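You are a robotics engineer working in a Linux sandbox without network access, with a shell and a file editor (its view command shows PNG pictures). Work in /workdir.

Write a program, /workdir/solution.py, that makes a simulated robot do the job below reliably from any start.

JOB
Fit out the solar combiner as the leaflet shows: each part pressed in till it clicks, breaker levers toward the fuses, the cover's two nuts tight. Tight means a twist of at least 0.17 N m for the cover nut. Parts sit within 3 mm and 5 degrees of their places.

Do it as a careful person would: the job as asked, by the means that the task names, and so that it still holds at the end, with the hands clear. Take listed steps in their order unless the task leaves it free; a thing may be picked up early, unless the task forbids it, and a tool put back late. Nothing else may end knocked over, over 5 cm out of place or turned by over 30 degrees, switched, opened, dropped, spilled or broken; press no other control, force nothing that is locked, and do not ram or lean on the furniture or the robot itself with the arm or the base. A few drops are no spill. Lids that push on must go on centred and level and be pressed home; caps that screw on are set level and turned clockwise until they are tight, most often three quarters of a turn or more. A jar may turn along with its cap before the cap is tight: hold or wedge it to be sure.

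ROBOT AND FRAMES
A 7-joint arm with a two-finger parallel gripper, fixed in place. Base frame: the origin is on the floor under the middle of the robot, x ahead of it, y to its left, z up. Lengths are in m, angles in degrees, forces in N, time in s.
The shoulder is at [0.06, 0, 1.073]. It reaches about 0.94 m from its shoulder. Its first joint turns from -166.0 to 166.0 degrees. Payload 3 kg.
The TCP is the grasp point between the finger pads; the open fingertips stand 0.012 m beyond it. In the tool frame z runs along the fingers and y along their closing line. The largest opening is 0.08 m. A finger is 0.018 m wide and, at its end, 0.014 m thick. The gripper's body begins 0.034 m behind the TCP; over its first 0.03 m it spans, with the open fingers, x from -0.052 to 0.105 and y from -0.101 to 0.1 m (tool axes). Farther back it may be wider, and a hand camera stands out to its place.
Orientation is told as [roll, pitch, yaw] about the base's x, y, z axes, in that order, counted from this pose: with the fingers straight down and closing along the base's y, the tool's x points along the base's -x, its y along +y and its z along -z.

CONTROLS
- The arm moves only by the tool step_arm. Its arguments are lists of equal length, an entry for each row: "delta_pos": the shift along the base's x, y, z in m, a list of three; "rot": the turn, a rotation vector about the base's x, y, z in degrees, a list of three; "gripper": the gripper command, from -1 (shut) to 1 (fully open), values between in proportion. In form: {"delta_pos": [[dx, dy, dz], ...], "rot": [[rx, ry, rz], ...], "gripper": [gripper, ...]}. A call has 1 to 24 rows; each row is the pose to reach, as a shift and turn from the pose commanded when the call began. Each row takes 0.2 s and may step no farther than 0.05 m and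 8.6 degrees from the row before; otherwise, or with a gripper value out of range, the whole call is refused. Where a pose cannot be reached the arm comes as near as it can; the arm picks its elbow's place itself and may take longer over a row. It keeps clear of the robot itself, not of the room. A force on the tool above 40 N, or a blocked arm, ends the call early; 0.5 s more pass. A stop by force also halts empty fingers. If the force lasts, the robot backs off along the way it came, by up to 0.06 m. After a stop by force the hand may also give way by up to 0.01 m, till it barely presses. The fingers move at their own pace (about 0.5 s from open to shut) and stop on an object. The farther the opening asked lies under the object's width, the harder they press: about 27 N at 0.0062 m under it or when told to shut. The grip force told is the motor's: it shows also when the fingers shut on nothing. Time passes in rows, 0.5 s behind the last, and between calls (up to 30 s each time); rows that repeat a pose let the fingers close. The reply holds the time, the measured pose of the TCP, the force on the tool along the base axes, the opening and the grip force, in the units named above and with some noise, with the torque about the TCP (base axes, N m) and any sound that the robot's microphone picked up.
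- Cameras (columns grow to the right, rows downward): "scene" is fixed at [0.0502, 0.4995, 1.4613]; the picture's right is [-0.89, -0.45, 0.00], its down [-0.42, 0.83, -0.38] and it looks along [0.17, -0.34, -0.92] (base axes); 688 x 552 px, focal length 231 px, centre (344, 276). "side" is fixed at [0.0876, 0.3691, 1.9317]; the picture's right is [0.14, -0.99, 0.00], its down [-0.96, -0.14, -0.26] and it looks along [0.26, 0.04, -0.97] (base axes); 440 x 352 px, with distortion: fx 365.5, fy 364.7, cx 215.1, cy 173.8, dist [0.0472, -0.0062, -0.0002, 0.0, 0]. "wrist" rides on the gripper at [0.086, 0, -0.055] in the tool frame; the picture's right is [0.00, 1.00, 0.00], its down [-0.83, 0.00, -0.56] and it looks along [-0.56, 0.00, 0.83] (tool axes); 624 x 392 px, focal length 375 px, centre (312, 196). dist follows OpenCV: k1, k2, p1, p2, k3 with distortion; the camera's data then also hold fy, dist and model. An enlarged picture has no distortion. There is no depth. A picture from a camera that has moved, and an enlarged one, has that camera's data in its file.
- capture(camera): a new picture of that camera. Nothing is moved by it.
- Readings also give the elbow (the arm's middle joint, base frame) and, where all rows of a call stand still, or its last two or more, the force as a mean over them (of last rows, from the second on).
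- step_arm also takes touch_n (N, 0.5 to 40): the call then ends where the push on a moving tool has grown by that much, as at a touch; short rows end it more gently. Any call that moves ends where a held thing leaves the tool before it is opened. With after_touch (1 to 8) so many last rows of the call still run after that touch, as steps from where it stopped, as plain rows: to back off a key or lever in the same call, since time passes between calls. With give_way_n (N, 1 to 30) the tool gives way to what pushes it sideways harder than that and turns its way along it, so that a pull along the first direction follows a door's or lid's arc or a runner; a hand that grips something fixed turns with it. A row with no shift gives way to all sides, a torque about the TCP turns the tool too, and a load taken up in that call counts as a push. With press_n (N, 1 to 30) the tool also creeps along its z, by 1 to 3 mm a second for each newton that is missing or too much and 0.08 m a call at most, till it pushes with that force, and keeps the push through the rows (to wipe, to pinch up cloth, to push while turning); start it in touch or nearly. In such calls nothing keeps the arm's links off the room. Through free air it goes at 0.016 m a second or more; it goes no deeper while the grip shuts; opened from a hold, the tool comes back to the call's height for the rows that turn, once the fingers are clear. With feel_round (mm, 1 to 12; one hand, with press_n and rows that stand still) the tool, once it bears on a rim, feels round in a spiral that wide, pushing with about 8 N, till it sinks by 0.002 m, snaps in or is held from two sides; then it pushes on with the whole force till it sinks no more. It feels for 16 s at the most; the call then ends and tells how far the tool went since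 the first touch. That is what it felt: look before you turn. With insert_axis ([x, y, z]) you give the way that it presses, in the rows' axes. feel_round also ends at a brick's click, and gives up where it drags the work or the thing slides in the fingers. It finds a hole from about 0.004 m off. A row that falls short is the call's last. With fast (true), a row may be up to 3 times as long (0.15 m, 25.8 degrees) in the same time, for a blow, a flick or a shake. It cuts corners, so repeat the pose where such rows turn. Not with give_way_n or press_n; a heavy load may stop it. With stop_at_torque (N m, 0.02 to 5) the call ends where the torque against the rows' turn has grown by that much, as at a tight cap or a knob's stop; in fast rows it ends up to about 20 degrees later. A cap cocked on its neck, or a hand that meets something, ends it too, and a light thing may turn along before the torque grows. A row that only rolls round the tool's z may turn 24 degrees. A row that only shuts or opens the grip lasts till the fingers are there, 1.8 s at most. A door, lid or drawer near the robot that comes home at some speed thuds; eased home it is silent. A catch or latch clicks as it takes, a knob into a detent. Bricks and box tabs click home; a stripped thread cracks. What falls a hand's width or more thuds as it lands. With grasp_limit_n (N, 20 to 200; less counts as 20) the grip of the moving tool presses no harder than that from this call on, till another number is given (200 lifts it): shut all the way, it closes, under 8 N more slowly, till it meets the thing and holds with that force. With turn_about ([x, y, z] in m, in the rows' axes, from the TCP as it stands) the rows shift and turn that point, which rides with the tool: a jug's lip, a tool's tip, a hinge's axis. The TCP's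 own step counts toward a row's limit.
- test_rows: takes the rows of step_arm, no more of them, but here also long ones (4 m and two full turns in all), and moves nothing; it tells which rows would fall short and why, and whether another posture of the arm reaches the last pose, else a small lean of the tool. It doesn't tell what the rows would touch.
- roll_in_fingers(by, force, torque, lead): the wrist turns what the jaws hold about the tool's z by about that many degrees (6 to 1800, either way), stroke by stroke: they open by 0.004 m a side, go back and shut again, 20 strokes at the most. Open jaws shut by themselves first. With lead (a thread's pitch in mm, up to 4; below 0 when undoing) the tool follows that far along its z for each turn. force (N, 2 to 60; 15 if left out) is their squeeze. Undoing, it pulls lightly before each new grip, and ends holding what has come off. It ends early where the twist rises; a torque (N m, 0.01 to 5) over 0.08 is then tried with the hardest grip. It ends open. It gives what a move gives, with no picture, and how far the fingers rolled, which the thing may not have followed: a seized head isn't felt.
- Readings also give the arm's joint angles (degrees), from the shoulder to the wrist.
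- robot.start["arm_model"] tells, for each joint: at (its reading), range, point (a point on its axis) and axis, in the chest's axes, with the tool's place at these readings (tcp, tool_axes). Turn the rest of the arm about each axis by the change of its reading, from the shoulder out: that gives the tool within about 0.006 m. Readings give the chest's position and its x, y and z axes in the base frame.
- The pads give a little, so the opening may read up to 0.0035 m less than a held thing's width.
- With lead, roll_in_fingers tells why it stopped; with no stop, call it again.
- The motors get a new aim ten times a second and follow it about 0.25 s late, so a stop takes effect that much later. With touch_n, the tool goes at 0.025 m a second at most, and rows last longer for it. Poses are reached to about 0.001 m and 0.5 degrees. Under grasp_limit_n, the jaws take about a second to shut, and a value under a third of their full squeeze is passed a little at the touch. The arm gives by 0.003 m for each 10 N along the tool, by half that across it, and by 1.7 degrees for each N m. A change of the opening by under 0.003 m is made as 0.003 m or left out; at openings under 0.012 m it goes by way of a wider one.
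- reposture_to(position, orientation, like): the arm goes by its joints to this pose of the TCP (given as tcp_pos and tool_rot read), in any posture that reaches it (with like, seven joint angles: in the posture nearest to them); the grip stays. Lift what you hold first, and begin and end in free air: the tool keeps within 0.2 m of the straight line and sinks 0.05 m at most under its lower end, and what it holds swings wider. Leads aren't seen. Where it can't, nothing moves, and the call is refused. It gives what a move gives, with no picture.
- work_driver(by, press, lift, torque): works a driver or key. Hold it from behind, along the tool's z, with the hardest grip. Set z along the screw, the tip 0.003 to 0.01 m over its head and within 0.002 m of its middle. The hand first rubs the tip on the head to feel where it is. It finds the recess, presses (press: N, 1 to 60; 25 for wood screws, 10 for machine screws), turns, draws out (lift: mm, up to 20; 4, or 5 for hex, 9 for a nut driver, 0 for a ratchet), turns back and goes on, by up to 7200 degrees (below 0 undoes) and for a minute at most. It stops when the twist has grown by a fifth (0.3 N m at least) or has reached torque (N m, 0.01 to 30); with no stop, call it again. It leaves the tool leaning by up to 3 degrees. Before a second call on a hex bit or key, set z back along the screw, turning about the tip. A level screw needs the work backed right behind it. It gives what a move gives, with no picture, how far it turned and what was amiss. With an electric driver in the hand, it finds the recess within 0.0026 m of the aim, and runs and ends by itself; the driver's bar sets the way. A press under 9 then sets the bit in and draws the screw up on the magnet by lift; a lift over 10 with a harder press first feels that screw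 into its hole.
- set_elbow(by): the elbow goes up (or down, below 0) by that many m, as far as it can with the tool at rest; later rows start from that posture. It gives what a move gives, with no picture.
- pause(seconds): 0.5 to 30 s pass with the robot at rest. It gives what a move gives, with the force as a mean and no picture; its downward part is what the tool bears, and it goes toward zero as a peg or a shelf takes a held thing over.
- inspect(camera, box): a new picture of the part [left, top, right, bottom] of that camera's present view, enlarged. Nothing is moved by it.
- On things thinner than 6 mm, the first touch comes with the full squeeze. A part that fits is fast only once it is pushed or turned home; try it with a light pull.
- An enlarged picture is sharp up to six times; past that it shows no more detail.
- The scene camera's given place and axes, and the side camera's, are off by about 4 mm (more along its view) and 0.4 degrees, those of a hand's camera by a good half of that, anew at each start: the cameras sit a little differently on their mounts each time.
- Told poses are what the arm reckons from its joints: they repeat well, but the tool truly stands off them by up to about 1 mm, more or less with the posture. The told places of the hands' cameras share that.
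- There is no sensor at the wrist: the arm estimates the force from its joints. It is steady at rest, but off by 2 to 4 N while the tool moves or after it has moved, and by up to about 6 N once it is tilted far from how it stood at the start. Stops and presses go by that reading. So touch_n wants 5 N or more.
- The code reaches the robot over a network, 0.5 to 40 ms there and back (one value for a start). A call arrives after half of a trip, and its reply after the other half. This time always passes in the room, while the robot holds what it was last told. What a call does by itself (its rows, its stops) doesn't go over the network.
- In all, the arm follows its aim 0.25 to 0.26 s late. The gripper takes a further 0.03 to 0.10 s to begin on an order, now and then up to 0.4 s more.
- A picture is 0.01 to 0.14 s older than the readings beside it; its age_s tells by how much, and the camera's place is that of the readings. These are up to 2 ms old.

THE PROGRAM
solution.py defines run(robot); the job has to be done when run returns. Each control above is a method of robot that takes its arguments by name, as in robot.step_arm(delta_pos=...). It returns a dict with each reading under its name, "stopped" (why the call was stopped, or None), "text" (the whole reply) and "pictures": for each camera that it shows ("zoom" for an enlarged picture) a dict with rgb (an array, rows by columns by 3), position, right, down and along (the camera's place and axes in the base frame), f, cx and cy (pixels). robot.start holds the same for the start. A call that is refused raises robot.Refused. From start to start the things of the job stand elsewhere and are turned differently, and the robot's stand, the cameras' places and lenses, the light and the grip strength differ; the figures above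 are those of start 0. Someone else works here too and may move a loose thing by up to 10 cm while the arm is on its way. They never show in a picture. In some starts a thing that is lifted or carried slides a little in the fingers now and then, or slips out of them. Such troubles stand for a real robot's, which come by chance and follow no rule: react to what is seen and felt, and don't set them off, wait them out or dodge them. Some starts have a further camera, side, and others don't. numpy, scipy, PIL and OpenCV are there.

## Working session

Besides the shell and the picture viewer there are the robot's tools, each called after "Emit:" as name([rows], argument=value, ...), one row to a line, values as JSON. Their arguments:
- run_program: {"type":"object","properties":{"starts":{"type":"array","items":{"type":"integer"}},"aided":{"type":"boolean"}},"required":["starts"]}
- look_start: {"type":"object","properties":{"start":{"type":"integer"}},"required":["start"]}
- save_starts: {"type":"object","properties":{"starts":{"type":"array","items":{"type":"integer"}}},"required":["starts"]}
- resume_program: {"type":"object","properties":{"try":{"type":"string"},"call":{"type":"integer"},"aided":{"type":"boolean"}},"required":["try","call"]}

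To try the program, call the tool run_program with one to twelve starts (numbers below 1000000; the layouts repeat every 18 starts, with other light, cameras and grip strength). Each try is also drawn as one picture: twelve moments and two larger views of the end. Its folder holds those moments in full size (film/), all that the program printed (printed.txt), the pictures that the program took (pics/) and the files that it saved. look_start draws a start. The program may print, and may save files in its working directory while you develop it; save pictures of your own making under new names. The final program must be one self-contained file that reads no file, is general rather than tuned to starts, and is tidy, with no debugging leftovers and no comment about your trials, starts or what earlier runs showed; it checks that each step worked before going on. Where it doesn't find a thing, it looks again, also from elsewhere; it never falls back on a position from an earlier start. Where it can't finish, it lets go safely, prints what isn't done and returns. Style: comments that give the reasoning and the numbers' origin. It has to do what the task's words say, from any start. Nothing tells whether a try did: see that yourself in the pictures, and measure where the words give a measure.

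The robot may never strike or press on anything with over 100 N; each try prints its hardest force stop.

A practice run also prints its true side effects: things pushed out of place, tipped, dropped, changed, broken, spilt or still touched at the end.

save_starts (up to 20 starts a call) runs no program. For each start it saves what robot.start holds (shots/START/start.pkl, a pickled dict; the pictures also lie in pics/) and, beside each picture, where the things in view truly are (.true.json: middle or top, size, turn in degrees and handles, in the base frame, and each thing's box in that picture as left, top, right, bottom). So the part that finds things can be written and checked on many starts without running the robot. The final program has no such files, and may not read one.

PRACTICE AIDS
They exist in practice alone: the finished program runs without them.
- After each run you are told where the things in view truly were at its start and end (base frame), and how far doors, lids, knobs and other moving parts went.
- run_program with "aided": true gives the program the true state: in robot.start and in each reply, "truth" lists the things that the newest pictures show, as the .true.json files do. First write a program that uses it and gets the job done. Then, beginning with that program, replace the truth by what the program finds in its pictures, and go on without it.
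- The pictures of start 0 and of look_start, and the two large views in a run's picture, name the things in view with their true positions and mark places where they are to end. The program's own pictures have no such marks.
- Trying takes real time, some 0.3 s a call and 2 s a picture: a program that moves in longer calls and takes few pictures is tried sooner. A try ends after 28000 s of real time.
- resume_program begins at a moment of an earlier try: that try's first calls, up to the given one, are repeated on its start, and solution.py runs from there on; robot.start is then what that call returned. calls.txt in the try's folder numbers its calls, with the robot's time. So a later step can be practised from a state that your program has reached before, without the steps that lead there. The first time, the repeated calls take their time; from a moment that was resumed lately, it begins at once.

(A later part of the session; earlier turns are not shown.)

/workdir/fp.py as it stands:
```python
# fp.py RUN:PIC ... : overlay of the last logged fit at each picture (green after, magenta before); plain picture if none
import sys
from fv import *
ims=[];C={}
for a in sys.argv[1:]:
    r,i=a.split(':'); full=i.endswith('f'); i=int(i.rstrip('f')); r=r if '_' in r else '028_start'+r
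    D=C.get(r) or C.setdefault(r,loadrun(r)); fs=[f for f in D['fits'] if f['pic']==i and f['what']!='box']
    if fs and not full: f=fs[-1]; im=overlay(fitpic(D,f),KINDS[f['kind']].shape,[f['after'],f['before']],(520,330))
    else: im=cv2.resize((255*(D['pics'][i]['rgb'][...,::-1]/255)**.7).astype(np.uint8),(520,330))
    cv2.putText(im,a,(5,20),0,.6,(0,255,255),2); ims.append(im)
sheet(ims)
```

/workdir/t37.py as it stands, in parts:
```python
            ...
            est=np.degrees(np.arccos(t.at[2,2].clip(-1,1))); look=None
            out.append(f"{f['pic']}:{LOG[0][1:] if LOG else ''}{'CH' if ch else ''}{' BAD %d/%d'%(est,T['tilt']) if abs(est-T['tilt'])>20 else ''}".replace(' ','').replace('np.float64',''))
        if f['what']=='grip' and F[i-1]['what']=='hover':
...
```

```bash
cd /workdir && awk '/pic 29$/{f=1} /pic 44$/{f=0} f' runs/041_start101/trace.txt | sed 's/np.float64//g' | cut -c1-300
```

```text
[84] capture pic 29
## grip 0.82 0.82  [-0.8, 0.2, -0.0][0.1, -0.1, -0.0] true-est [-0.0, -1.0, 0.5] z 0.769 tilt 90
[85] t169.6  (2, [-0.2, -0.4, -11.5])  z0.765 F[-2.2, -2.8, 0.2] M[0.23, 0.03, 0.08] w0.0532 g40.3  || p[0.69, 0.5038, 0.765] r[0.3, -30.0, 88.3] j[16, 71, 31, 66, -4, 32, -62]
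[86] t171.7  (8, [-0.3, -0.6, -14.0]) {'touch_n': 6} z0.7559 F[-2.1, -1.7, 1.5] M[0.1, 0.02, 0.03] w0.0532 g39.6 ["stopped in row 8: the force on the tool changed by as much as was asked; the commanded pose now lies on the row's line, as far along as the tool got"] || p[0.6897, 0.5036, 0.7559] r[0.0
[87] t172.6  (1, [0.0, 0.0, 0.0])  z0.7559 F[-1.7, -0.6, 0.6] M[0.02, -0.01, 0.03] w0.0644 g0.0  || p[0.6895, 0.5036, 0.7559] r[0.0, -29.9, 88.1] j[16, 72, 30, 66, -4, 31, -62]
[88] t174.2  (5, [0.0, 0.0, 60.0])  z0.8157 F[-1.9, -1.3, 0.4] M[0.06, -0.11, -0.12] w0.0644 g0.0  || p[0.6896, 0.5025, 0.8157] r[0.0, -29.9, 88.0] j[14, 64, 31, 71, -3, 33, -60]
## move green plug 50 -40 45 False from [-400.0, 80.0, 9.0]
[89] t180.8  (20, [-37.6, 3.2, 8.3])  z0.824 F[0.4, -0.2, -0.3] M[0.08, 0.15, 0.05] w0.0672 g0.1  || p[0.6516, 0.5063, 0.824] r[0.4, 50.3, 178.7] j[49, 52, -7, 84, -79, 30, -65]
[90] capture pic 30
## hover ((0.71), '[-0.0, 0.2, -0.1][-0.1, -0.3, 0.0]', 'true-est [0.2, -0.9, -0.2] z 0.749 tilt 90')
[91] t184.6  (16, [32.2, -1.9, -67.8]) {'touch_n': 8} z0.7562 F[-0.5, -1.0, 0.0] M[0.04, 0.07, 0.3] w0.0672 g0.0  || p[0.6839, 0.5046, 0.7562] r[-0.1, 49.8, 178.2] j[46, 65, -7, 71, -78, 28, -66]
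[92] t186.1  (1, [0.0, 0.0, 0.0])  z0.7561 F[-0.5, -1.1, -0.1] M[0.07, 0.03, 0.31] w0.0445 g40.0  || p[0.6838, 0.5046, 0.7561] r[-0.1, 49.8, 178.2] j[46, 65, -7, 71, -78, 28, -66]
[93] t187.2  (3, [-8.4, 0.2, 23.2])  z0.7794 F[0.6, 0.5, -1.0] M[-0.12, 0.09, 0.05] w0.0445 g39.7  || p[0.6751, 0.5051, 0.7794] r[-0.1, 49.8, 178.2] j[47, 60, -7, 76, -78, 28, -66]
[94] capture pic 31
## grip 0.88 0.88  [-0.2, -0.0, -0.1][-0.1, 0.3, 0.0] true-est [-0.1, -1.3, -0.5] z 0.772 tilt 90
[95] t191.8  (20, [12.8, -7.1, 23.6])  z0.8036 F[-2.7, -1.9, 0.2] M[0.26, -0.21, 0.07] w0.0445 g40.0  || p[0.6882, 0.4973, 0.8036] r[0.0, -35.8, 85.1] j[10, 66, 36, 76, -2, 25, -63]
[96] t193.0  (3, [0.4, 0.4, -10.4])  z0.7919 F[-2.3, -1.5, 1.0] M[0.03, -0.13, 0.21] w0.0445 g39.6  || p[0.6889, 0.498, 0.7919] r[-0.2, -40.1, 80.1] j[8, 68, 38, 79, 0, 17, -62]
[97] t194.4 set_elbow  {'by': 0.15} z0.7926 F[-1.8, -2.2, -0.5] M[0.12, -0.08, 0.31] w0.0445 g39.8 ['out of reach, approached as far as the arm can: row 1'] || p[0.6886, 0.4986, 0.7926] r[-0.2, -40.1, 80.2] j[20, 62, 23, 77, 33, 20, -82]
[98] capture pic 32
## grip 0.71 0.82 SLID [5.0, -0.1, 1.5][-0.0, -17.1, -0.0] true-est [-3.4, 0.6, 0.3] z 0.787 tilt 0
[99] t196.2  (6, [0.7, 3.8, 13.2])  z0.8062 F[0.3, -1.6, 0.7] M[0.21, 0.16, 0.09] w0.0445 g39.9  || p[0.6895, 0.5018, 0.8062] r[-0.1, -23.0, 80.0] j[34, 60, 5, 70, 21, 36, -60]
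[100] capture pic 33
## grip 0.79 0.79  [0.1, 0.2, -0.1][0.1, -0.7, -0.1] true-est [-3.3, 0.2, -0.3] z 0.799 tilt 17
[101] t197.2  (2, [0.0, 0.9, -12.2])  z0.7945 F[-1.3, -1.6, -1.0] M[0.17, -0.01, 0.12] w0.0445 g40.2  || p[0.6896, 0.5033, 0.7945] r[-0.1, -22.2, 80.0] j[34, 62, 4, 68, 20, 36, -59]
[102] t200.2  (19, [-0.1, -0.6, -37.5]) {'touch_n': 6} z0.7755 F[-0.4, -2.5, 0.4] M[0.28, 0.26, 0.19] w0.0445 g40.2 ["stopped in row 12: the force on the tool changed by as much as was asked; the commanded pose now lies on the row's line, as far along as the tool got"] || p[0.6897, 0.5026, 0.7755] r
[103] t201.1  (1, [0.0, 0.0, 0.0])  z0.7755 F[-0.7, -2.2, -0.1] M[0.29, 0.24, 0.18] w0.0554 g0.1  || p[0.6896, 0.5027, 0.7755] r[-0.1, -22.2, 80.0] j[34, 64, 5, 66, 20, 35, -60]
[104] t202.5  (4, [0.0, 0.0, 60.0])  z0.8354 F[-2.0, -1.2, 0.3] M[0.11, -0.04, -0.04] w0.0554 g0.1  || p[0.6894, 0.5024, 0.8354] r[0.2, -21.9, 79.8] j[34, 57, 4, 70, 19, 39, -58]
[105] t205.2  (9, [-51.1, -39.1, 99.8])  z0.9359 F[-0.7, -0.8, 0.5] M[0.32, 0.0, 0.07] w0.0795 g0.0  || p[0.6379, 0.4639, 0.9359] r[0.1, -0.1, 38.8] j[49, 44, -14, 75, 11, 63, -5]
[106] capture pic 34
## examined green plug [((0.75), 'true-est [-0.5, 0.5, -0.0] z 0.749 tilt 90')]
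[107] inspect pic 35
## top 0.1 [0.64 0.66 0.68]
## move green plug -30 -30 54 False from [-423.0, 84.0, 9.0]
[108] t213.1  (11, [35.3, 67.5, -107.2])  z0.8283 F[0.1, 0.2, -0.4] M[0.18, -0.05, -0.02] w0.0756 g0.1  || p[0.6731, 0.5311, 0.8283] r[0.2, -30.0, -10.2] j[68, 66, -36, 69, 10, 36, 58]
[109] capture pic 36
## hover ((0.8), '[0.6, -0.6, -0.1][-0.1, -0.1, -0.1]', 'true-est [-0.4, -0.4, 0.7] z 0.749 tilt 90')
[110] t217.1  (16, [19.8, -3.2, -72.5]) {'touch_n': 8} z0.7557 F[1.0, -0.3, -0.6] M[0.04, 0.16, 0.09] w0.0756 g0.0  || p[0.6935, 0.528, 0.7557] r[-0.2, -30.2, -9.7] j[62, 78, -34, 56, 10, 36, 60]
[111] t218.5  (1, [0.0, 0.0, 0.0])  z0.7557 F[1.4, -0.7, -0.5] M[0.05, 0.16, 0.09] w0.0532 g40.0  || p[0.6936, 0.5278, 0.7557] r[-0.1, -30.2, -9.7] j[62, 78, -34, 56, 10, 36, 60]
[112] t219.7  (3, [-5.2, 0.9, 24.3])  z0.7793 F[0.2, -0.5, -0.7] M[0.18, 0.02, 0.02] w0.0532 g39.7  || p[0.6877, 0.5283, 0.7793] r[-0.2, -30.2, -9.7] j[64, 74, -35, 61, 10, 36, 59]
[113] capture pic 37
## grip 0.8 0.8  [-0.2, 0.6, 0.1][0.3, -0.2, 0.2] true-est [-0.8, -0.7, 0.9] z 0.773 tilt 90
[114] t223.9  (18, [2.2, -24.8, -3.1])  z0.7771 F[-1.8, -0.2, -1.0] M[0.11, 0.01, 0.04] w0.0532 g39.9  || p[0.6908, 0.5036, 0.7771] r[-0.2, -30.1, 90.4] j[15, 70, 32, 67, -5, 33, -64]
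[115] capture pic 38
## grip 0.82 0.82  [-0.4, 0.6, -0.0][0.3, 0.2, -0.3] true-est [0.7, -0.8, 0.1] z 0.77 tilt 90
[116] t224.9  (2, [-1.0, -0.1, -12.9])  z0.7644 F[-1.9, -0.9, -0.7] M[0.16, -0.04, 0.07] w0.0532 g39.8  || p[0.6895, 0.5036, 0.7644] r[0.3, -29.7, 90.2] j[15, 72, 32, 65, -5, 34, -64]
[117] t227.0  (7, [0.3, -0.1, -13.2]) {'touch_n': 6} z0.7559 F[-2.4, -2.2, 0.8] M[0.27, -0.09, 0.17] w0.0532 g39.0 ["stopped in row 7: the force on the tool changed by as much as was asked; the commanded pose now lies on the row's line, as far along as the tool got"] || p[0.6904, 0.5038, 0.7559] r[0
[118] t227.9  (1, [0.0, 0.0, 0.0])  z0.7559 F[-2.6, -1.8, 0.1] M[0.23, -0.05, 0.14] w0.0644 g0.1  || p[0.6897, 0.5033, 0.7559] r[0.4, -29.6, 90.2] j[16, 73, 32, 64, -5, 34, -64]
[119] t229.4  (5, [0.0, 0.0, 60.0])  z0.8152 F[-1.8, -1.8, -0.3] M[0.35, 0.02, -0.02] w0.0644 g0.0  || p[0.6901, 0.5033, 0.8152] r[0.4, -29.6, 90.2] j[14, 66, 32, 69, -4, 36, -62]
## move green plug 55 -35 45 False from [-400.0, 80.0, 9.0]
[120] t235.6  (20, [-37.4, 1.2, 10.5])  z0.8265 F[-0.1, -0.6, -0.3] M[0.15, 0.04, 0.23] w0.0672 g0.1  || p[0.6516, 0.5048, 0.8265] r[0.1, 54.9, -179.7] j[51, 52, -10, 85, -87, 30, -57]
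[121] capture pic 39
## hover ((0.68), '[-0.7, 0.6, -0.2][-0.1, 0.6, -0.1]', 'true-est [-0.1, 0.0, -0.5] z 0.749 tilt 90')
[122] t239.4  (16, [35.9, -0.9, -66.9]) {'touch_n': 8} z0.7592 F[0.4, 0.0, 0.3] M[0.21, 0.15, 0.26] w0.0672 g0.0  || p[0.6885, 0.5038, 0.7592] r[0.1, 54.8, -179.8] j[48, 65, -10, 71, -86, 28, -58]
[123] t240.8  (1, [0.0, 0.0, 0.0])  z0.7593 F[0.4, -0.6, 0.3] M[0.19, 0.12, 0.28] w0.0445 g39.5  || p[0.6881, 0.5037, 0.7593] r[0.2, 54.8, -179.7] j[48, 65, -10, 71, -86, 28, -58]
[124] t242.1  (4, [-9.2, 0.0, 22.8])  z0.7823 F[0.1, -0.2, -0.2] M[0.19, 0.05, 0.11] w0.0445 g40.2  || p[0.679, 0.5044, 0.7823] r[0.2, 54.8, -179.7] j[49, 61, -10, 76, -87, 28, -58]
[125] capture pic 40
## grip 0.87 0.87  [-0.4, 0.0, -0.7][-0.1, 0.2, 0.0] true-est [0.3, -1.1, -0.4] z 0.772 tilt 90
[126] t246.8  (20, [8.7, -9.2, 18.2])  z0.8011 F[-0.9, -1.2, -1.3] M[0.29, -0.01, 0.18] w0.0445 g39.7  || p[0.6877, 0.4949, 0.8011] r[0.0, -30.5, 84.8] j[12, 65, 33, 75, -6, 29, -57]
[127] t247.9  (3, [0.4, -0.2, -11.0])  z0.7887 F[-2.2, -1.4, 0.0] M[0.27, 0.05, 0.14] w0.0445 g40.4  || p[0.688, 0.4943, 0.7887] r[0.1, -35.0, 80.3] j[10, 67, 35, 78, -4, 21, -56]
[128] capture pic 41
## grip 0.7 0.86 SLID [3.4, -0.1, 1.1][0.0, -18.8, -0.1] true-est [-4.9, 0.1, 0.1] z 0.786 tilt 0
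[129] t249.7  (6, [1.1, 6.6, 14.5])  z0.8037 F[-0.3, -2.2, -1.3] M[0.3, 0.1, 0.22] w0.0445 g40.1  || p[0.6893, 0.5014, 0.8037] r[-0.1, -16.6, 79.9] j[24, 64, 21, 65, -10, 42, -42]
[130] capture pic 42
## grip 0.86 0.86  [-0.1, 0.2, -0.1][0.1, -0.5, 0.1] true-est [-5.3, 0.2, -1.4] z 0.798 tilt 19
[131] t250.7  (2, [0.0, -0.2, -12.4])  z0.7913 F[-1.3, -0.1, 0.1] M[0.04, -0.09, 0.24] w0.0445 g40.4  || p[0.6895, 0.501, 0.7913] r[0.1, -15.5, 79.8] j[24, 66, 20, 62, -10, 43, -42]
[132] t253.9  (19, [-0.2, 0.2, -37.0]) {'touch_n': 6} z0.7735 F[-1.0, -0.9, 0.6] M[0.27, -0.09, 0.09] w0.0445 g39.6 ["stopped in row 13: the force on the tool changed by as much as was asked; the commanded pose now lies on the row's line, as far along as the tool got"] || p[0.6899, 0.5016, 0.7735] r
[133] t254.8  (1, [0.0, 0.0, 0.0])  z0.7731 F[-0.7, -1.1, -0.5] M[0.31, -0.04, 0.13] w0.0554 g0.1  || p[0.6891, 0.5013, 0.7731] r[-0.2, -15.9, 79.9] j[25, 68, 20, 62, -10, 41, -42]
[134] t256.1  (4, [0.0, 0.0, 60.0])  z0.8325 F[-0.7, -0.9, -0.7] M[0.19, 0.09, -0.12] w0.0554 g0.0  || p[0.6891, 0.5006, 0.8325] r[-0.2, -15.8, 79.9] j[23, 61, 21, 66, -10, 44, -42]
[135] t258.8  (9, [-50.8, -37.3, 102.7])  z0.9362 F[0.7, -1.5, -0.7] M[0.2, 0.25, 0.07] w0.0801 g0.0  || p[0.6383, 0.4644, 0.9362] r[-0.2, 0.3, 38.9] j[32, 43, 9, 74, -7, 63, 4]
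[136] capture pic 43
## examined green plug []
[137] t263.2  (11, [75.0, -26.5, -36.4])  z0.8994 F[-1.3, -1.4, -0.3] M[0.15, -0.05, 0.12] w0.0801 g0.0  || p[0.7138, 0.4374, 0.8994] r[0.0, -12.4, 100.2] j[17, 56, 24, 64, -9, 59, -66]
```

```bash
cd /workdir && awk '/pic 29$/{f=1} /pic 33$/{f=0} f' runs/037_start101/trace.txt | sed 's/np.float64//g' | cut -c1-300; python3 fp.py 041_start101:31f 041_start101:32f 041_start101:33f 041_start101:41f
```

```text
[85] capture pic 29
## grip 0.82 0.82  [-0.6, 0.1, -0.1][-0.1, -0.2, 0.1] true-est [0.5, 0.1, -0.5] z 0.769 tilt 90
[86] t162.8  (2, [0.4, -0.7, -12.5])  z0.7644 F[-0.9, -1.0, 0.4] M[0.05, -0.03, 0.4] w0.0532 g40.0  || p[0.69, 0.5035, 0.7644] r[-0.2, -30.1, 88.5] j[21, 68, 23, 67, 9, 32, -69]
[87] t164.9  (7, [-0.9, -0.0, -13.4]) {'touch_n': 6} z0.7564 F[-1.7, -1.6, 0.7] M[0.1, 0.01, 0.26] w0.0532 g39.9 ["stopped in row 7: the force on the tool changed by as much as was asked; the commanded pose now lies on the row's line, as far along as the tool got"] || p[0.6894, 0.5033, 0.7564] r[-0.
[88] t165.8  (1, [0.0, 0.0, 0.0])  z0.7563 F[-1.6, -1.2, 0.0] M[0.11, -0.04, 0.25] w0.0644 g0.0  || p[0.6894, 0.5033, 0.7563] r[-0.1, -30.1, 88.5] j[21, 70, 23, 66, 9, 31, -69]
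[89] t167.3  (5, [0.0, 0.0, 60.0])  z0.8159 F[-2.0, -1.4, 0.7] M[0.17, -0.03, -0.04] w0.0644 g0.1  || p[0.689, 0.5032, 0.8159] r[-0.1, -30.0, 88.5] j[20, 62, 24, 71, 9, 34, -67]
## move green plug 50 -40 45 False from [-400.0, 80.0, 9.0]
[90] t173.7  (20, [-37.6, 2.7, 8.1])  z0.8242 F[0.0, 0.7, -0.9] M[-0.04, -0.07, -0.01] w0.0672 g0.0  || p[0.6512, 0.5062, 0.8242] r[0.1, 50.2, 178.5] j[57, 53, -18, 85, -70, 24, -67]
[91] capture pic 30
## hover ((0.67), '[-0.0, 0.5, -0.6][0.0, -0.2, -0.0]', 'true-est [0.3, -0.8, -0.1] z 0.749 tilt 90')
[92] t177.5  (16, [32.4, -1.8, -68.1]) {'touch_n': 8} z0.7562 F[0.8, 0.2, -0.6] M[-0.11, 0.18, 0.1] w0.0672 g0.1  || p[0.684, 0.5037, 0.7562] r[-0.4, 49.7, 178.0] j[52, 66, -17, 72, -68, 23, -68]
[93] t179.0  (1, [0.0, 0.0, 0.0])  z0.7563 F[0.6, 0.4, -0.3] M[-0.12, 0.19, 0.05] w0.0445 g40.3  || p[0.6839, 0.504, 0.7563] r[-0.4, 49.7, 178.0] j[52, 66, -17, 72, -68, 23, -68]
[94] t180.2  (3, [-8.4, 0.2, 23.2])  z0.7791 F[-0.2, 0.0, -0.2] M[0.12, 0.13, -0.17] w0.0445 g40.0  || p[0.6757, 0.5046, 0.7791] r[-0.3, 49.7, 178.0] j[53, 62, -17, 76, -69, 23, -68]
[95] capture pic 31
## grip 0.88 0.88  [0.1, 0.0, 0.1][-0.1, -0.0, -0.0] true-est [-0.6, -0.7, 0.0] z 0.772 tilt 90
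[96] t184.9  (20, [12.3, -6.8, 23.0])  z0.8022 F[-1.8, -1.4, 0.9] M[0.03, 0.05, 0.28] w0.0445 g40.0  || p[0.6876, 0.4982, 0.8022] r[-0.2, -40.1, 80.1] j[11, 64, 34, 80, 12, 17, -69]
[97] t185.8  (2, [0.4, -0.4, -9.2])  z0.7936 F[-2.0, -0.6, 0.1] M[0.05, 0.09, 0.06] w0.0445 g40.2  || p[0.6882, 0.4971, 0.7936] r[0.2, -39.6, 79.9] j[12, 65, 33, 79, 11, 18, -69]
[98] capture pic 32
## grip 0.72 0.72  [2.5, 0.1, 0.3][0.1, -5.0, -0.0] true-est [0.1, -0.4, -0.6] z 0.787 tilt 1
[99] t186.8  (2, [-0.1, 1.1, -12.1])  z0.7812 F[-2.4, -0.8, -1.1] M[0.08, -0.1, -0.02] w0.0445 g40.2  || p[0.6883, 0.4985, 0.7812] r[0.1, -35.0, 80.0] j[16, 65, 28, 76, 10, 21, -64]
[100] t188.8  (7, [-0.2, -0.3, -12.7]) {'touch_n': 6} z0.7742 F[-2.9, -2.0, 1.2] M[0.08, -0.17, -0.07] w0.0445 g40.0 ["stopped in row 7: the force on the tool changed by as much as was asked; the commanded pose now lies on the row's line, as far along as the tool got"] || p[0.6882, 0.4987, 0.7742] r
[101] t189.7  (1, [0.0, 0.0, 0.0])  z0.7741 F[-2.6, -1.8, 0.5] M[0.06, -0.11, -0.05] w0.0554 g0.0  || p[0.6881, 0.4987, 0.7741] r[0.1, -35.1, 80.1] j[16, 66, 28, 75, 10, 21, -65]
[102] t191.2  (5, [0.0, 0.0, 60.0])  z0.8341 F[-1.0, -0.9, -0.6] M[0.11, 0.08, -0.06] w0.0554 g0.1  || p[0.6878, 0.4982, 0.8341] r[0.0, -35.1, 80.1] j[15, 59, 28, 80, 10, 23, -62]
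## move green plug -10 -10 45 True from [-400.0, 80.0, 27.0]
[103] t193.3  (6, [0.2, -0.4, 26.6])  z0.861 F[-0.6, -0.4, 0.2] M[0.15, -0.09, 0.06] w0.0675 g0.1  || p[0.6883, 0.4984, 0.861] r[0.1, -10.0, 80.0] j[31, 59, 11, 61, -3, 54, -43]
```

View /workdir/v/p.png

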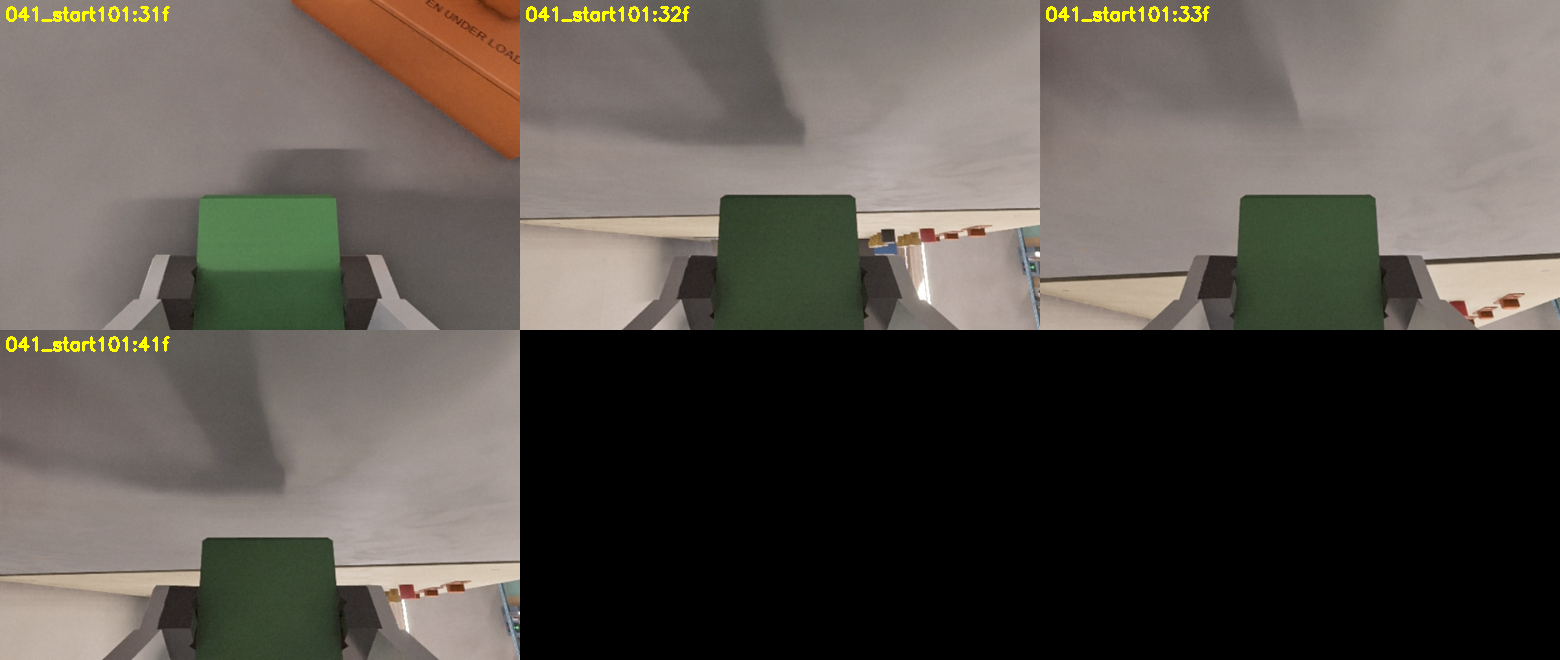

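```bash
cd /workdir && cat fp.py; cat src/f_fit.py; sed -n '/^def _plug/,/^def _breaker/p' src/d_models.py
```

```text
# fp.py RUN:PIC ... : overlay of the last logged fit at each picture (green after, magenta before); plain picture if none
import sys
from fv import *
ims=[];C={}
for a in sys.argv[1:]:
    r,i=a.split(':'); full=i.endswith('f'); i=int(i.rstrip('f')); r=r if '_' in r else '028_start'+r
    D=C.get(r) or C.setdefault(r,loadrun(r)); fs=[f for f in D['fits'] if f['pic']==i and f['what']!='box']
    if fs and not full: f=fs[-1]; im=overlay(fitpic(D,f),KINDS[f['kind']].shape,[f['after'],f['before']],(520,330))
    else: im=cv2.resize((255*(D['pics'][i]['rgb'][...,::-1]/255)**.7).astype(np.uint8),(520,330))
    cv2.putText(im,a,(5,20),0,.6,(0,255,255),2); ims.append(im)
sheet(ims)


# ---------------------------------------------------------------- fitting shapes to pictures

class Edges:
    """The steps in colour that a picture shows across a shape's edges, within `reach` of where they are expected."""

    def __init__(self, picture, shape, at, reach, blockers=()):
        index = shape.edges(at, picture.eye)
        points = apply(at, shape.point[index])
        pixels, scale = picture.project(points), picture.scale(points)
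        along = picture.project(points + shape.tangent[index] @ at[:3, :3].T * MM) - pixels
        length = np.linalg.norm(along, axis=1)
        keep = picture.unblocked(points, blockers) & (length > 0.25 * scale * MM)
        self.picture, self.own, self.pixels, self.scale = picture, shape.point[index[keep]], pixels[keep], scale[keep]
        along = along[keep] / length[keep, None]
        self.normal = np.c_[-along[:, 1], along[:, 0]]
        if not len(self):
            self.offsets = self.strength = np.zeros((0, 1))
            return
        half = int(np.ceil(reach * np.median(self.scale) * 2)) + 5
        steps = np.arange(-half, half + 1) * 0.5
        line = self.pixels[:, None] + steps[:, None] * self.normal[:, None]
        profile = np.mean([picture.sample(line + k * along[:, None], picture.rgb) for k in (-1.5, 0, 1.5)], axis=0)
        profile = np.sqrt(profile + 8)  # evens out the contrast between light and shade
        slope = np.linalg.norm(profile[:, 4:] - profile[:, :-4], axis=2)
        left, mid, right = slope[:, :-2], slope[:, 1:-1], slope[:, 2:]
        peak = (mid >= left) & (mid > right)
        self.offsets = steps[3:-3] + 0.25 * np.clip((left - right) / np.minimum(left + right - 2 * mid, -1e-6), -2, 2)
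        # Grain gives slopes up to about 0.25; the ripples that sharpening leaves beside a step are discounted.
        rival = cv2.dilate(mid, np.ones((1, 15), np.uint8))
        self.strength = peak * mid ** 2 / (mid ** 2 + 0.5 ** 2) * np.clip(2.5 * mid / (rival + 1e-6) - 0.5, 0, 1)

    def __len__(self):
        return len(self.own)

    def misses(self, at, spread):
        """For each sample: how far (m) the likeliest step lies from the edge, and how much it is trusted."""
        here = ((self.picture.project(apply(at, self.own)) - self.pixels) * self.normal).sum(1)
        miss = (self.offsets - here[:, None]) / self.scale[:, None]
        spread = np.maximum(spread, 0.6 / self.scale)[:, None]
        trust = self.strength * np.exp(-0.5 * (miss / spread) ** 2)
        rows, best = np.arange(len(self)), trust.argmax(1)
        return miss[rows, best], trust[rows, best]

    def gradient(self, at):
        """The samples, and the direction in space that moves each across its edge in the picture."""
        points, axes = apply(at, self.own), self.picture.pose[:3, :3]
        local = (points - self.picture.eye) @ axes
        return points, np.c_[self.normal, -(self.normal * local[:, :2]).sum(1) / local[:, 2]] @ axes.T


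ON_BENCH = (20, 20, 0.7, 1.0, 1.0, 20)  # freedom (mm and degrees) of a thing that rests on the bench
TUMBLED = (20, 20, 20, 15, 15, 15)  # that of one which may lie on anything
EDGE_NOISE = 0.4 * MM
INDEPENDENT = 40  # the errors of neighbouring samples go together, so a fit's samples count as this many at most


def fit(shape, at, pictures, freedom=ON_BENCH, reach=3.0, axes=np.eye(3), blockers=()):
    """Moves a shape onto its edges in the pictures, from up to `reach` mm off.

    freedom: how far it may plausibly be shifted along (mm) and turned about (degrees) each of `axes`.
    Returns the pose and the share of its visible edges that the pictures bear out.
    """
    frame = pose(apply(at, shape.middle), axes)
    start, moved = inverse(frame) @ at, np.zeros(6)
    stiffness = np.diag(1 / np.r_[np.array(freedom[:3]) * MM, np.radians(freedom[3:])] ** 2)
    spread = reach * MM * 0.7
    while True:
        found = [e for e in (Edges(p, shape, at, 2 * spread, blockers) for p in pictures) if len(e)]
        count = sum(map(len, found))
        if count < 12:
            return at, 0.0
        for _ in range(4):
            normal, right = stiffness.copy(), -stiffness @ moved
            for edges in found:
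                miss, trust = edges.misses(at, spread)
                points, across = edges.gradient(at)
                rows = np.c_[across @ axes, np.cross(points - apply(at, shape.middle), across) @ axes]
                weighted = rows.T * trust * min(1, INDEPENDENT / count) / max(EDGE_NOISE, spread / 2) ** 2
                normal, right = normal + weighted @ rows, right + weighted @ miss
            moved = moved + np.linalg.solve(normal, right)
            at = frame @ twist(moved) @ start
        if spread < 0.5 * MM:
            return at, float(np.concatenate([e.misses(at, 0.5 * MM)[1] for e in found]).mean())
        spread *= 0.55


def calibrate(box, pictures):
    """Finds the box's pose and the hand camera's mounting error from views of the box from several places.

    Each view may be a little off by itself too, as the arm's reckoning is.
    Returns the box's pose and the mount's correction.
    """
    views = []
    for picture in pictures:
        match, at = spot_box(picture)
        if match > BOX_MATCH and apart(at, box)[0] < 0.03:
            at, quality = fit(BOX, at, [picture], (10, 10, 4, 0.4, 0.4, 5))
            edges = Edges(picture, BOX, at, MM)
            miss, trust = edges.misses(at, 0.4 * MM)
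            if quality > 0.6:
                views.append((edges, edges.pixels + (miss * edges.scale)[:, None] * edges.normal,
                              np.sqrt(trust) / EDGE_NOISE / edges.scale))
    if len(views) < 2:
        raise Trouble('the box does not show clearly in the hand camera')
    # Box: free on the bench. Mount and views: as far off as the robot's description allows.
    sigma = np.r_[0.05, 0.05, 0.5 * MM, 1e-4, 1e-4, 0.2, [2.5 * MM] * 3, [0.004] * 3,
                  ([0.3 * MM] * 3 + [0.0007] * 3) * len(views)]

    def residuals(v):
        out = [v / sigma]
        for k, (edges, target, weight) in enumerate(views):
            edges.picture.remount(twist(v[6:12]) @ twist(v[12 + 6 * k:]))
            pixels = edges.picture.project(apply(box @ twist(v[:6]), edges.own))
            out.append(((pixels - target) * edges.normal).sum(1) * weight)
        return np.concatenate(out)

    v = np.zeros(len(sigma))
    for _ in range(4):
        now = residuals(v)
        jacobian = np.array([(residuals(v + d) - now) / 1e-6 for d in 1e-6 * np.eye(len(v))]).T
        v -= np.linalg.lstsq(jacobian, now, rcond=None)[0]
    for picture in pictures:
        picture.remount(twist(v[6:12]))
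    return box @ twist(v[:6]), twist(v[6:12])
def _plug(colour):
    shape = Shape([block(both(9), both(22.5), (0, 54), colour, (1.4, 1.0))])
    rests = [(ON_LEFT, 180), (UPRIGHT, 180), (ON_BACK, 180)]
    holds = [(Y, 45, (0, 0, z)) for z in (43, 27, 11)] + [(Z, 54, (0, y, 27)) for y in (0, -12, 12)]
    holds += [(X, 18, (0, y, z)) for y, z in ((0, 43), (-12, 27), (12, 27), (0, 11))]
    holds += [(Y, 45, (0, 0, z)) for z in (50, 4)]  # by its very end, at the end of the arm's reach
    return Kind(colour + ' plug', shape, (colour, 22, (0, 0, 27)), rests, holds, ((0, 0, 54), Y))


def _fuse(colour):
    solids = [round_bar(14, both(16), colour, axis='y')]
    solids += [round_bar(14.1, span, 'plain', axis='y') for span in ((-25.4, -16), (16, 25.4))]
    holds = [(X, 14, (0, y, 3)) for y in (0, -14, 14, -25, 25)] + [(Y, 51, (x, 0, 3)) for x in (0, -6, 6)]
    return Kind(colour + ' fuse', Shape(solids), (colour, 7, (0, 0, 0)), [(UPRIGHT, 180)], holds, ((0, 0, 7), Y))


def _breaker():  # the lever is on its -y side, the hole for the comb on its +y side
```

```bash
cd /workdir && cat fv.py | head -50; grep -c "^## grip" runs/0[234]*_start*/trace.txt | awk -F: '{s+=$2} END{print s}'; for f in runs/0[234]*_start*/trace.txt; do awk -v f=$f '/^## =====/{k=$3" "$4} /pic [0-9]+$/{p=$NF} /SLID/{print substr(f,6,12),k,"p" p,substr($0,9)}' $f; done | grep -v "^041_start101" | grep "^0\(2[4-9]\|3\|4\)" | sed 's/, /,/g; s/true-est/te/' | cut -c1-150 | awk '{print}' > /tmp/slid.txt; wc -l /tmp/slid.txt; tail -70 /tmp/slid.txt
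```

```text
# fv.py RUN [list | fit indices...] : overlays of logged fits (green = after, red = before)
import sys
from t4 import *
def fitpic(D,f):
    p=D['pics'][f['pic']]; return Picture(p,D['mount'],[(fingers(p['width']),toolof(p))])
def overlay(P,sh,ats,size=(620,400),gamma=.7):
    pts=[P.project(apply(at,sh.point[sh.edges(at,P.eye)])) for at in ats]; a=np.vstack(pts); a=a[P.shows(a,-10)]
    lo,hi=a.min(0)-12,a.max(0)+12; k=min(size[0]/(hi-lo)[0],size[1]/(hi-lo)[1]); c=(lo+hi)/2
    M=np.array([[k,0,size[0]/2-k*c[0]],[0,k,size[1]/2-k*c[1]]])
    im=cv2.warpAffine((255*(P.rgb[...,::-1].clip(0,255)/255)**gamma).astype(np.uint8),M,size,flags=cv2.INTER_CUBIC)
    for q,col in zip(pts,[(0,255,0),(255,0,255)]):
        for x,y in q*k+M[:,2]: cv2.circle(im,(round(x),round(y)),1,col,-1)
    return im
def sheet(ims,n=3):
    while len(ims)%n and len(ims)>n: ims.append(ims[0]*0)
    cv2.imwrite('v/p.png',np.vstack([np.hstack(ims[k:k+n]) for k in range(0,len(ims),n)]))
if __name__=='__main__':
    D=loadrun(sys.argv[1])
    if len(sys.argv)==2: print(' '.join(f"{i}:{f['what'][0]}{(f['kind'] or '')[-4:]}" for i,f in enumerate(D['fits']) if f['what']!='box'))
    else:
        ims=[]
        for i in map(int,sys.argv[2:]):
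            f=D['fits'][i]; im=overlay(fitpic(D,f),KINDS[f['kind']].shape if f['kind'] else BOX,[f['after']]); cv2.putText(im,str(i),(5,20),0,.7,(0,255,255),2); ims.append(im)
        sheet(ims)
5807
140 /tmp/slid.txt
031_start74/ 6 comb p72 0.45 0.84 SLID [0.1,-3.0,1.4][-8.0,-0.3,-0.0] te [-1.0,-0.3,-0.4] z 0.828 tilt 1
031_start76/ 0 red p12 0.34 0.79 SLID [-2.0,-2.5,0.7][-10.4,3.0,2.4] te [-0.5,-0.1,-0.1] z 0.774 tilt 90
031_start76/ 6 comb p70 0.61 0.98 SLID [-0.1,-16.6,1.3][-45.0,0.2,-0.2] te [-0.8,6.0,-0.9] z 0.771 tilt 90
031_start78/ 0 red p13 0.62 0.89 SLID [-3.8,-0.1,-0.1][0.1,5.0,-0.2] te [0.3,-0.2,0.2] z 0.768 tilt 86
031_start78/ 1 green p48 0.37 0.72 SLID [-27.1,-0.2,2.5][-0.0,26.8,0.1] te [-1.0,-0.1,-7.5] z 0.749 tilt 90
031_start78/ 9 yellow p134 0.65 0.84 SLID [-0.0,-0.7,0.6][8.5,0.0,-0.2] te [-0.1,-0.5,-3.2] z 0.785 tilt 12
031_start79/ 13 cover p113 0.59 0.7 SLID [-6.4,-10.7,7.2][-41.5,28.9,9.2] te [-0.2,3.3,-2.4] z 0.777 tilt 0
031_start81/ 6 comb p67 0.41 0.73 SLID [-3.1,-0.0,-0.2][0.7,9.5,-0.5] te [0.9,-2.0,0.5] z 0.766 tilt 90
031_start81/ 6 comb p71 0.69 0.79 SLID [-0.0,-2.2,-1.4][-2.7,0.0,-0.1] te [0.1,-2.0,-0.2] z 0.771 tilt 90
031_start81/ 14 cover p124 0.59 0.79 SLID [-6.0,-3.5,3.2][-12.8,23.8,2.9] te [-0.6,-0.1,-2.0] z 0.771 tilt 2
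031_start82/ 6 comb p66 0.53 0.97 SLID [0.0,-15.7,1.3][-42.0,-0.1,0.0] te [1.7,-4.0,-1.6] z 0.766 tilt 91
031_start82/ 6 comb p67 0.74 0.97 SLID [-0.0,0.2,0.2][0.7,0.1,-0.0] te [3.4,0.8,2.2] z 0.78 tilt 48
031_start82/ 6 comb p68 0.73 0.97 SLID [0.0,0.0,-0.1][0.3,-0.0,0.0] te [4.8,1.1,2.0] z 0.78 tilt 48
031_start83/ 0 red p12 0.6 0.73 SLID [-3.1,2.4,1.5][3.6,1.7,3.1] te [1.7,-1.0,-1.4] z 0.775 tilt 90
031_start83/ 1 green p31 0.71 0.9 SLID [4.2,0.1,2.0][0.0,-19.7,0.1] te [-4.0,3.0,-0.4] z 0.786 tilt 0
033_start84/ 7 blue p123 0.7 0.88 SLID [-4.0,-0.3,-2.6][-0.1,3.1,-0.2] te [-0.5,4.4,3.6] z 0.773 tilt 32
033_start84/ 12 clear p182 0.59 0.83 SLID [-2.9,-4.8,4.4][-22.3,13.4,2.5] te [-0.1,1.1,-2.8] z 0.773 tilt 2
033_start84/ 14 cover p210 0.58 0.74 SLID [-0.4,11.3,2.6][5.0,-0.0,0.0] te [-0.6,0.5,12.4] z 0.775 tilt 106
033_start85/ 0 red p25 0.73 0.87 SLID [-2.0,-0.0,4.0][0.0,4.7,-0.2] te [0.5,3.5,0.1] z 0.774 tilt 90
033_start85/ 0 red p30 0.77 0.92 SLID [0.1,-0.5,0.8][-0.2,-1.9,0.4] te [1.3,0.1,-0.5] z 0.792 tilt 0
033_start85/ 1 green p38 0.65 0.81 SLID [-0.9,0.0,1.7][0.1,-0.1,0.3] te [-0.2,0.1,-1.0] z 0.787 tilt 1
033_start85/ 2 red p54 0.56 0.76 SLID [6.1,0.0,2.7][0.1,-7.5,0.0] te [2.2,2.6,-1.9] z 0.787 tilt 1
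033_start85/ 12 clear p168 0.49 0.83 SLID [-7.7,-4.5,4.4][-15.2,28.9,4.3] te [1.0,0.8,-1.7] z 0.777 tilt 0
033_start86/ 1 green p37 0.76 0.93 SLID [-0.3,-0.3,1.5][-0.3,1.7,0.1] te [0.8,0.3,1.4] z 0.793 tilt 0
033_start87/ 7 blue p178 0.67 0.81 SLID [3.9,-0.3,-2.2][-0.2,3.0,0.2] te [-0.2,-4.2,2.8] z 0.772 tilt 88
033_start88/ 14 cover p519 0.77 0.91 SLID [1.6,0.9,-3.6][1.8,-3.2,0.0] te [1.1,-0.3,3.8] z 0.776 tilt 0
033_start89/ 5 breaker p102 0.74 0.86 SLID [0.3,-0.1,-3.0][0.2,-0.2,-0.0] te [0.0,-0.5,0.6] z 0.828 tilt 0
033_start89/ 14 cover p412 0.63 0.76 SLID [-0.5,0.0,-3.3][-1.3,-2.0,-0.0] te [0.8,0.6,0.6] z 0.885 tilt 1
033_start90/ 14 cover p336 0.6 0.75 SLID [0.3,8.6,1.8][4.0,0.1,-0.0] te [6.3,-6.6,1.8] z 0.776 tilt 180
033_start91/ 2 red p77 0.81 0.95 SLID [-0.7,-0.6,0.8][-0.2,3.0,-0.2] te [0.5,0.5,0.2] z 0.821 tilt 0
033_start91/ 3 breaker p83 0.44 0.84 SLID [-0.8,0.1,-5.4][0.1,0.5,-0.2] te [-0.1,0.8,1.2] z 0.826 tilt 0
033_start92/ 0 red p18 0.84 0.97 SLID [0.4,-0.5,1.1][-0.1,-2.2,-0.1] te [0.4,1.4,0.2] z 0.792 tilt 0
033_start92/ 2 red p48 0.83 0.96 SLID [0.2,-0.3,0.8][-0.0,-2.2,-0.2] te [0.5,1.2,-0.1] z 0.792 tilt 0
033_start92/ 6 comb p121 0.5 0.93 SLID [-0.1,-0.7,-3.1][-1.5,0.0,0.1] te [0.4,-0.1,0.7] z 0.844 tilt 4
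033_start93/ 11 fuse p288 0.6 0.79 SLID [-0.9,-4.3,2.9][-5.0,1.5,-0.6] te [-0.4,-0.3,-0.0] z 0.829 tilt 10
033_start93/ 11 fuse p309 0.41 0.75 SLID [-0.8,-9.4,3.2][-10.8,1.3,-0.3] te [-0.7,-0.5,-0.4] z 0.828 tilt 11
033_start93/ 11 fuse p318 0.62 0.78 SLID [-0.6,-6.6,2.3][-7.3,1.0,0.1] te [-0.3,-0.7,-0.0] z 0.829 tilt 11
033_start93/ 11 fuse p322 0.37 0.79 SLID [0.2,-12.6,2.6][-18.3,-0.8,-0.5] te [-0.1,-0.4,-0.5] z 0.801 tilt 10
033_start93/ 11 fuse p332 0.41 0.76 SLID [-1.0,-9.4,1.7][-10.7,1.5,0.0] te [-0.2,-0.3,0.3] z 0.828 tilt 10
033_start93/ 11 fuse p343 0.18 0.73 SLID [-0.6,-10.8,4.0][-13.4,1.0,-1.0] te [-0.2,-0.3,-0.7] z 0.828 tilt 12
033_start93/ 11 fuse p352 0.64 0.77 SLID [-0.5,-6.2,1.9][-7.2,0.8,-0.6] te [0.1,-0.5,-0.5] z 0.828 tilt 12
033_start93/ 11 fuse p354 0.37 0.73 SLID [0.3,-5.8,1.7][-8.3,-0.6,0.2] te [0.1,-1.0,-0.8] z 0.828 tilt 12
037_start101 1 green p35 0.77 0.92 SLID [-0.4,-0.1,1.3][0.0,2.8,0.1] te [0.9,-0.1,0.2] z 0.821 tilt 0
037_start101 11 fuse p104 0.78 0.89 SLID [-1.3,-0.0,-3.7][0.3,2.9,0.1] te [0.5,-0.6,3.0] z 0.79 tilt 0
037_start102 12 clear p109 0.53 0.8 SLID [-4.6,-8.3,1.6][-27.1,17.2,3.9] te [1.4,2.7,0.4] z 0.772 tilt 2
037_start103 0 red p19 0.67 0.78 SLID [-0.3,-0.1,4.3][-0.1,3.1,-0.4] te [-0.6,4.0,-0.4] z 0.774 tilt 90
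037_start103 13 cover p122 0.6 0.7 SLID [5.8,9.4,0.5][-0.2,0.5,0.0] te [6.2,-10.9,-0.7] z 0.772 tilt 1
037_start105 2 red p54 0.8 0.97 SLID [-0.6,0.0,1.4][-0.0,2.3,0.1] te [1.4,0.4,-0.3] z 0.792 tilt 0
037_start105 6 comb p82 0.71 0.87 SLID [0.4,5.4,1.3][5.6,-0.3,-0.1] te [-0.6,-1.0,0.2] z 0.849 tilt 4
037_start105 12 clear p133 0.63 0.77 SLID [-0.4,-0.1,-4.1][-0.1,0.6,-0.0] te [-0.9,0.2,-0.3] z 0.844 tilt 0
037_start94/ 0 red p12 0.31 0.8 SLID [-0.8,-2.2,-0.0][-10.1,4.2,4.2] te [0.6,0.3,0.5] z 0.774 tilt 90
037_start94/ 2 red p82 0.3 0.77 SLID [-3.9,-3.4,0.7][-12.2,3.1,-11.3] te [0.7,-1.3,-1.7] z 0.775 tilt 90
037_start95/ 1 green p31 0.54 0.88 SLID [0.4,0.2,-12.9][-0.0,-0.3,0.0] te [0.9,0.4,-0.2] z 0.778 tilt 0
037_start95/ 2 red p42 0.24 0.71 SLID [4.1,-0.0,-6.4][-0.1,-0.3,-0.8] te [24.9,4.8,9.1] z 0.79 tilt 24
037_start95/ 6 comb p96 0.34 0.89 SLID [0.0,0.3,-3.9][-1.6,-0.1,-0.0] te [-0.1,1.0,0.1] z 0.842 tilt 3
037_start96/ 6 comb p74 0.36 0.88 SLID [0.4,-0.7,-3.8][-2.5,-0.1,-0.1] te [0.7,0.7,-0.2] z 0.823 tilt 3
037_start96/ 14 cover p124 0.71 0.82 SLID [-0.1,0.3,-3.5][-2.1,0.0,0.0] te [1.1,-0.1,0.0] z 0.884 tilt 2
037_start97/ 0 red p22 0.8 0.95 SLID [-0.9,-0.3,1.0][-0.3,2.5,-0.0] te [0.6,0.1,-0.8] z 0.791 tilt 0
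037_start97/ 1 green p33 0.58 0.75 SLID [-2.3,-0.0,1.0][-0.2,2.9,0.1] te [1.0,1.1,-1.6] z 0.786 tilt 1
037_start97/ 2 red p51 0.84 0.97 SLID [-0.0,-0.1,1.1][-0.0,2.5,0.1] te [0.9,0.8,-0.6] z 0.792 tilt 0
037_start99/ 0 red p12 0.69 0.81 SLID [0.6,0.0,5.3][-0.0,-3.1,-0.2] te [1.5,3.8,-1.3] z 0.774 tilt 90
037_start99/ 0 red p13 0.61 0.89 SLID [16.8,0.1,-0.9][0.1,-16.6,0.1] te [-7.8,-4.4,-3.0] z 0.793 tilt 3
037_start99/ 6 comb p73 0.27 0.79 SLID [-5.8,1.0,0.2][-1.0,20.0,-0.1] te [0.6,2.5,0.8] z 0.77 tilt 90
037_start99/ 14 cover p128 0.54 0.71 SLID [-3.1,-1.8,1.4][-4.3,6.9,0.3] te [-0.3,1.7,-0.8] z 0.776 tilt 1
041_start112 2 red p48 0.28 0.73 SLID [-1.9,-2.0,0.8][-9.1,3.9,-0.5] te [0.2,-0.5,-1.1] z 0.773 tilt 90
041_start112 3 breaker p66 0.34 0.85 SLID [-0.1,-0.1,-6.7][0.2,0.3,-0.2] te [0.2,0.3,0.2] z 0.824 tilt 0
041_start130 0 red p12 0.48 0.77 SLID [0.3,-1.0,1.1][-6.2,0.3,0.2] te [0.2,-0.1,0.1] z 0.774 tilt 90
041_start130 6 comb p74 0.44 0.93 SLID [0.3,0.0,-5.8][-0.6,-0.0,-0.1] te [-0.3,-1.0,-0.0] z 0.841 tilt 4
041_start94/ 0 red p12 0.27 0.77 SLID [-5.2,-2.9,0.9][-11.5,4.1,-10.7] te [1.1,-1.4,-2.4] z 0.774 tilt 90
041_start94/ 11 fuse p135 0.35 0.81 SLID [0.3,0.3,-6.3][-0.6,-0.3,-0.0] te [0.4,0.0,0.5] z 0.82 tilt 1
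```

```bash
cd /workdir && cat src/c_shape.py | sed -n 40,131p; grep -n "def loadrun" -A10 t4.py; grep -n "def toolof" -A4 t4.py
```

```text
            self.solids.append(hull.points[hull.vertices])
            for face, others in enumerate(hull.neighbors if solid_edges else ()):
                n1 = hull.equations[face, :3]
                self._coat(colour, hull.points[hull.simplices[face]], n1)
                for k, other in enumerate(others):
                    n2 = hull.equations[other, :3]
                    if face < other and n1 @ n2 < 0.999:
                        a, b = hull.points[np.delete(hull.simplices[face], k)]
                        rows += self._along(a, b, n1, n2, n1 @ n2 < 0.8, spacing)
        for corners, colour, normal in prints:
            for a, b in zip(corners * MM, np.roll(corners, -1, 0) * MM):
                rows += self._along(a, b, normal, normal, True, spacing)
                self._coat(colour, np.array([a, b, corners.mean(0) * MM]), normal)
        self.point, self.tangent, self.n1, self.n2, self.crease = (
            [np.array(column) for column in zip(*rows)] if rows else [None] * 5)
        self.coats = {colour: [np.array(column) for column in zip(*spots)] for colour, spots in self.coats.items()}
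        self.pieces = [(np.array(part[0]) * MM, part[1]) for part in (*solids, *prints)]
        self.parts = {colour: np.concatenate([p for p, own in self.pieces if own == colour]) for colour in self.coats}
        self.corners = np.concatenate(self.solids)
        self.firsts = np.cumsum([0] + [len(s) for s in self.solids[:-1]])
        self.low, self.high = self.corners.min(0), self.corners.max(0)
        self.middle, self.radius = (self.low + self.high) / 2, np.linalg.norm(self.high - self.low) / 2

    @staticmethod
    def _along(a, b, n1, n2, crease, spacing):
        length = np.linalg.norm(b - a)
        count = int(round(length / (spacing * MM))) or int(length > MM)
        return [(a + (b - a) * (k + 1) / (count + 1), (b - a) / length, n1, n2, crease) for k in range(count)]

    def _coat(self, colour, triangle, normal):
        area = np.linalg.norm(np.cross(triangle[1] - triangle[0], triangle[2] - triangle[0])) / 2
        if colour and area > 4 * MM * MM:
            n = int(np.clip(np.sqrt(area) / (7 * MM), 0, 4))
            shares = np.array([(i, j, n - i - j) for i in range(n + 1) for j in range(n + 1 - i)]) + 0.6
            spots = shares @ triangle / (n + 1.8)
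            self.coats.setdefault(colour, []).extend((p, normal * area / len(spots)) for p in spots)

    def distance(self, points):
        """How far points (own frame) lie outside; never more than the true distance."""
        return np.min([(points @ p[:, :3].T + p[:, 3]).max(1) for p in self.planes], axis=0)

    def hides(self, points, eye, grown=-0.3 * MM):
        """Which lines of sight (own frame) pass through the shape."""
        hidden, sight = np.zeros(len(points), bool), eye - points
        nearest = np.clip(((self.middle - points) * sight).sum(1) / (sight ** 2).sum(1), 0, 1)
        near = np.linalg.norm(points + nearest[:, None] * sight - self.middle, axis=1) < self.radius + 3 * MM
        for p in self.planes if near.any() else ():
            depth, rate = points[near] @ p[:, :3].T + p[:, 3] - grown, sight[near] @ p[:, :3].T
            when = -depth / np.where(np.abs(rate) < 1e-12, 1e-12, rate)
            enter, leave = np.where(rate < 0, when, 0).max(1), np.where(rate >= 0, when, 1).min(1)
            hidden[near] |= np.maximum(enter, 0) < np.minimum(leave, 1)
        return hidden

    def edges(self, at, eye):
        """Indices of the edge samples that show from `eye`: outline, creases and prints."""
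        eye = apply(inverse(at), eye)
        sight = eye - self.point
        sight /= np.linalg.norm(sight, axis=1)[:, None]
        c1, c2 = (sight * self.n1).sum(1), (sight * self.n2).sum(1)
        index = np.flatnonzero((c1 * c2 < 0) | (self.crease & (np.minimum(c1, c2) > 0.12)))
        return index[~self.hides(self.point[index], eye)]

    def faces(self, at, eye):
        """For each colour: the points of that colour that show from `eye`, and the area that each stands for."""
        own_eye = apply(inverse(at), eye)
        for colour, (points, areas) in self.coats.items():
            sight = own_eye - points
            weight = (sight * areas).sum(1) / np.linalg.norm(sight, axis=1)
            seen = weight > 0
            seen[seen] = ~self.hides(points[seen], own_eye)
            yield colour, apply(at, points[seen]), weight[seen]


def lowest(shape, at):
    """The height of a shape's lowest point above the bench."""
    return float((shape.corners @ at[2, :3]).min() + at[2, 3] - TABLE_Z)


def gap(first, first_at, second, second_at):
    """The clearance between two shapes, from their extents along separating axes; never more than it truly is."""
    between = inverse(first_at) @ second_at
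    rough = np.linalg.norm(apply(between, second.middle) - first.middle) - first.radius - second.radius
    if rough > 0.03:
        return rough
    own, other = np.eye(3), between[:3, :3].T
    axes = np.r_[own, other, np.cross(own[:, None], other).reshape(9, 3), [apply(between, second.middle) * (1, 1, 0)]]
    length = np.linalg.norm(axes, axis=1)
    axes = axes[length > 0.01] / length[length > 0.01, None]
    a, b = first.corners @ axes.T, apply(between, second.corners) @ axes.T
    ahead = np.minimum.reduceat(b, second.firsts) - np.maximum.reduceat(a, first.firsts)[:, None]
    behind = np.minimum.reduceat(a, first.firsts)[:, None] - np.maximum.reduceat(b, second.firsts)
    return float(np.maximum(ahead, behind).max(2).min())
6:def toolof(p): return pose(p['tcp_pos'],Rotation.from_euler('xyz',p['tool_rot'],degrees=True).as_matrix())@FINGERS_DOWN
7-def draw(P,things):
8-    im=P.rgb[...,::-1].clip(0,255).astype(np.uint8).copy()
9-    for sh,at in things:
10-        if sh.point is None or sh is BOX: pts=apply(at,sh.corners)
```

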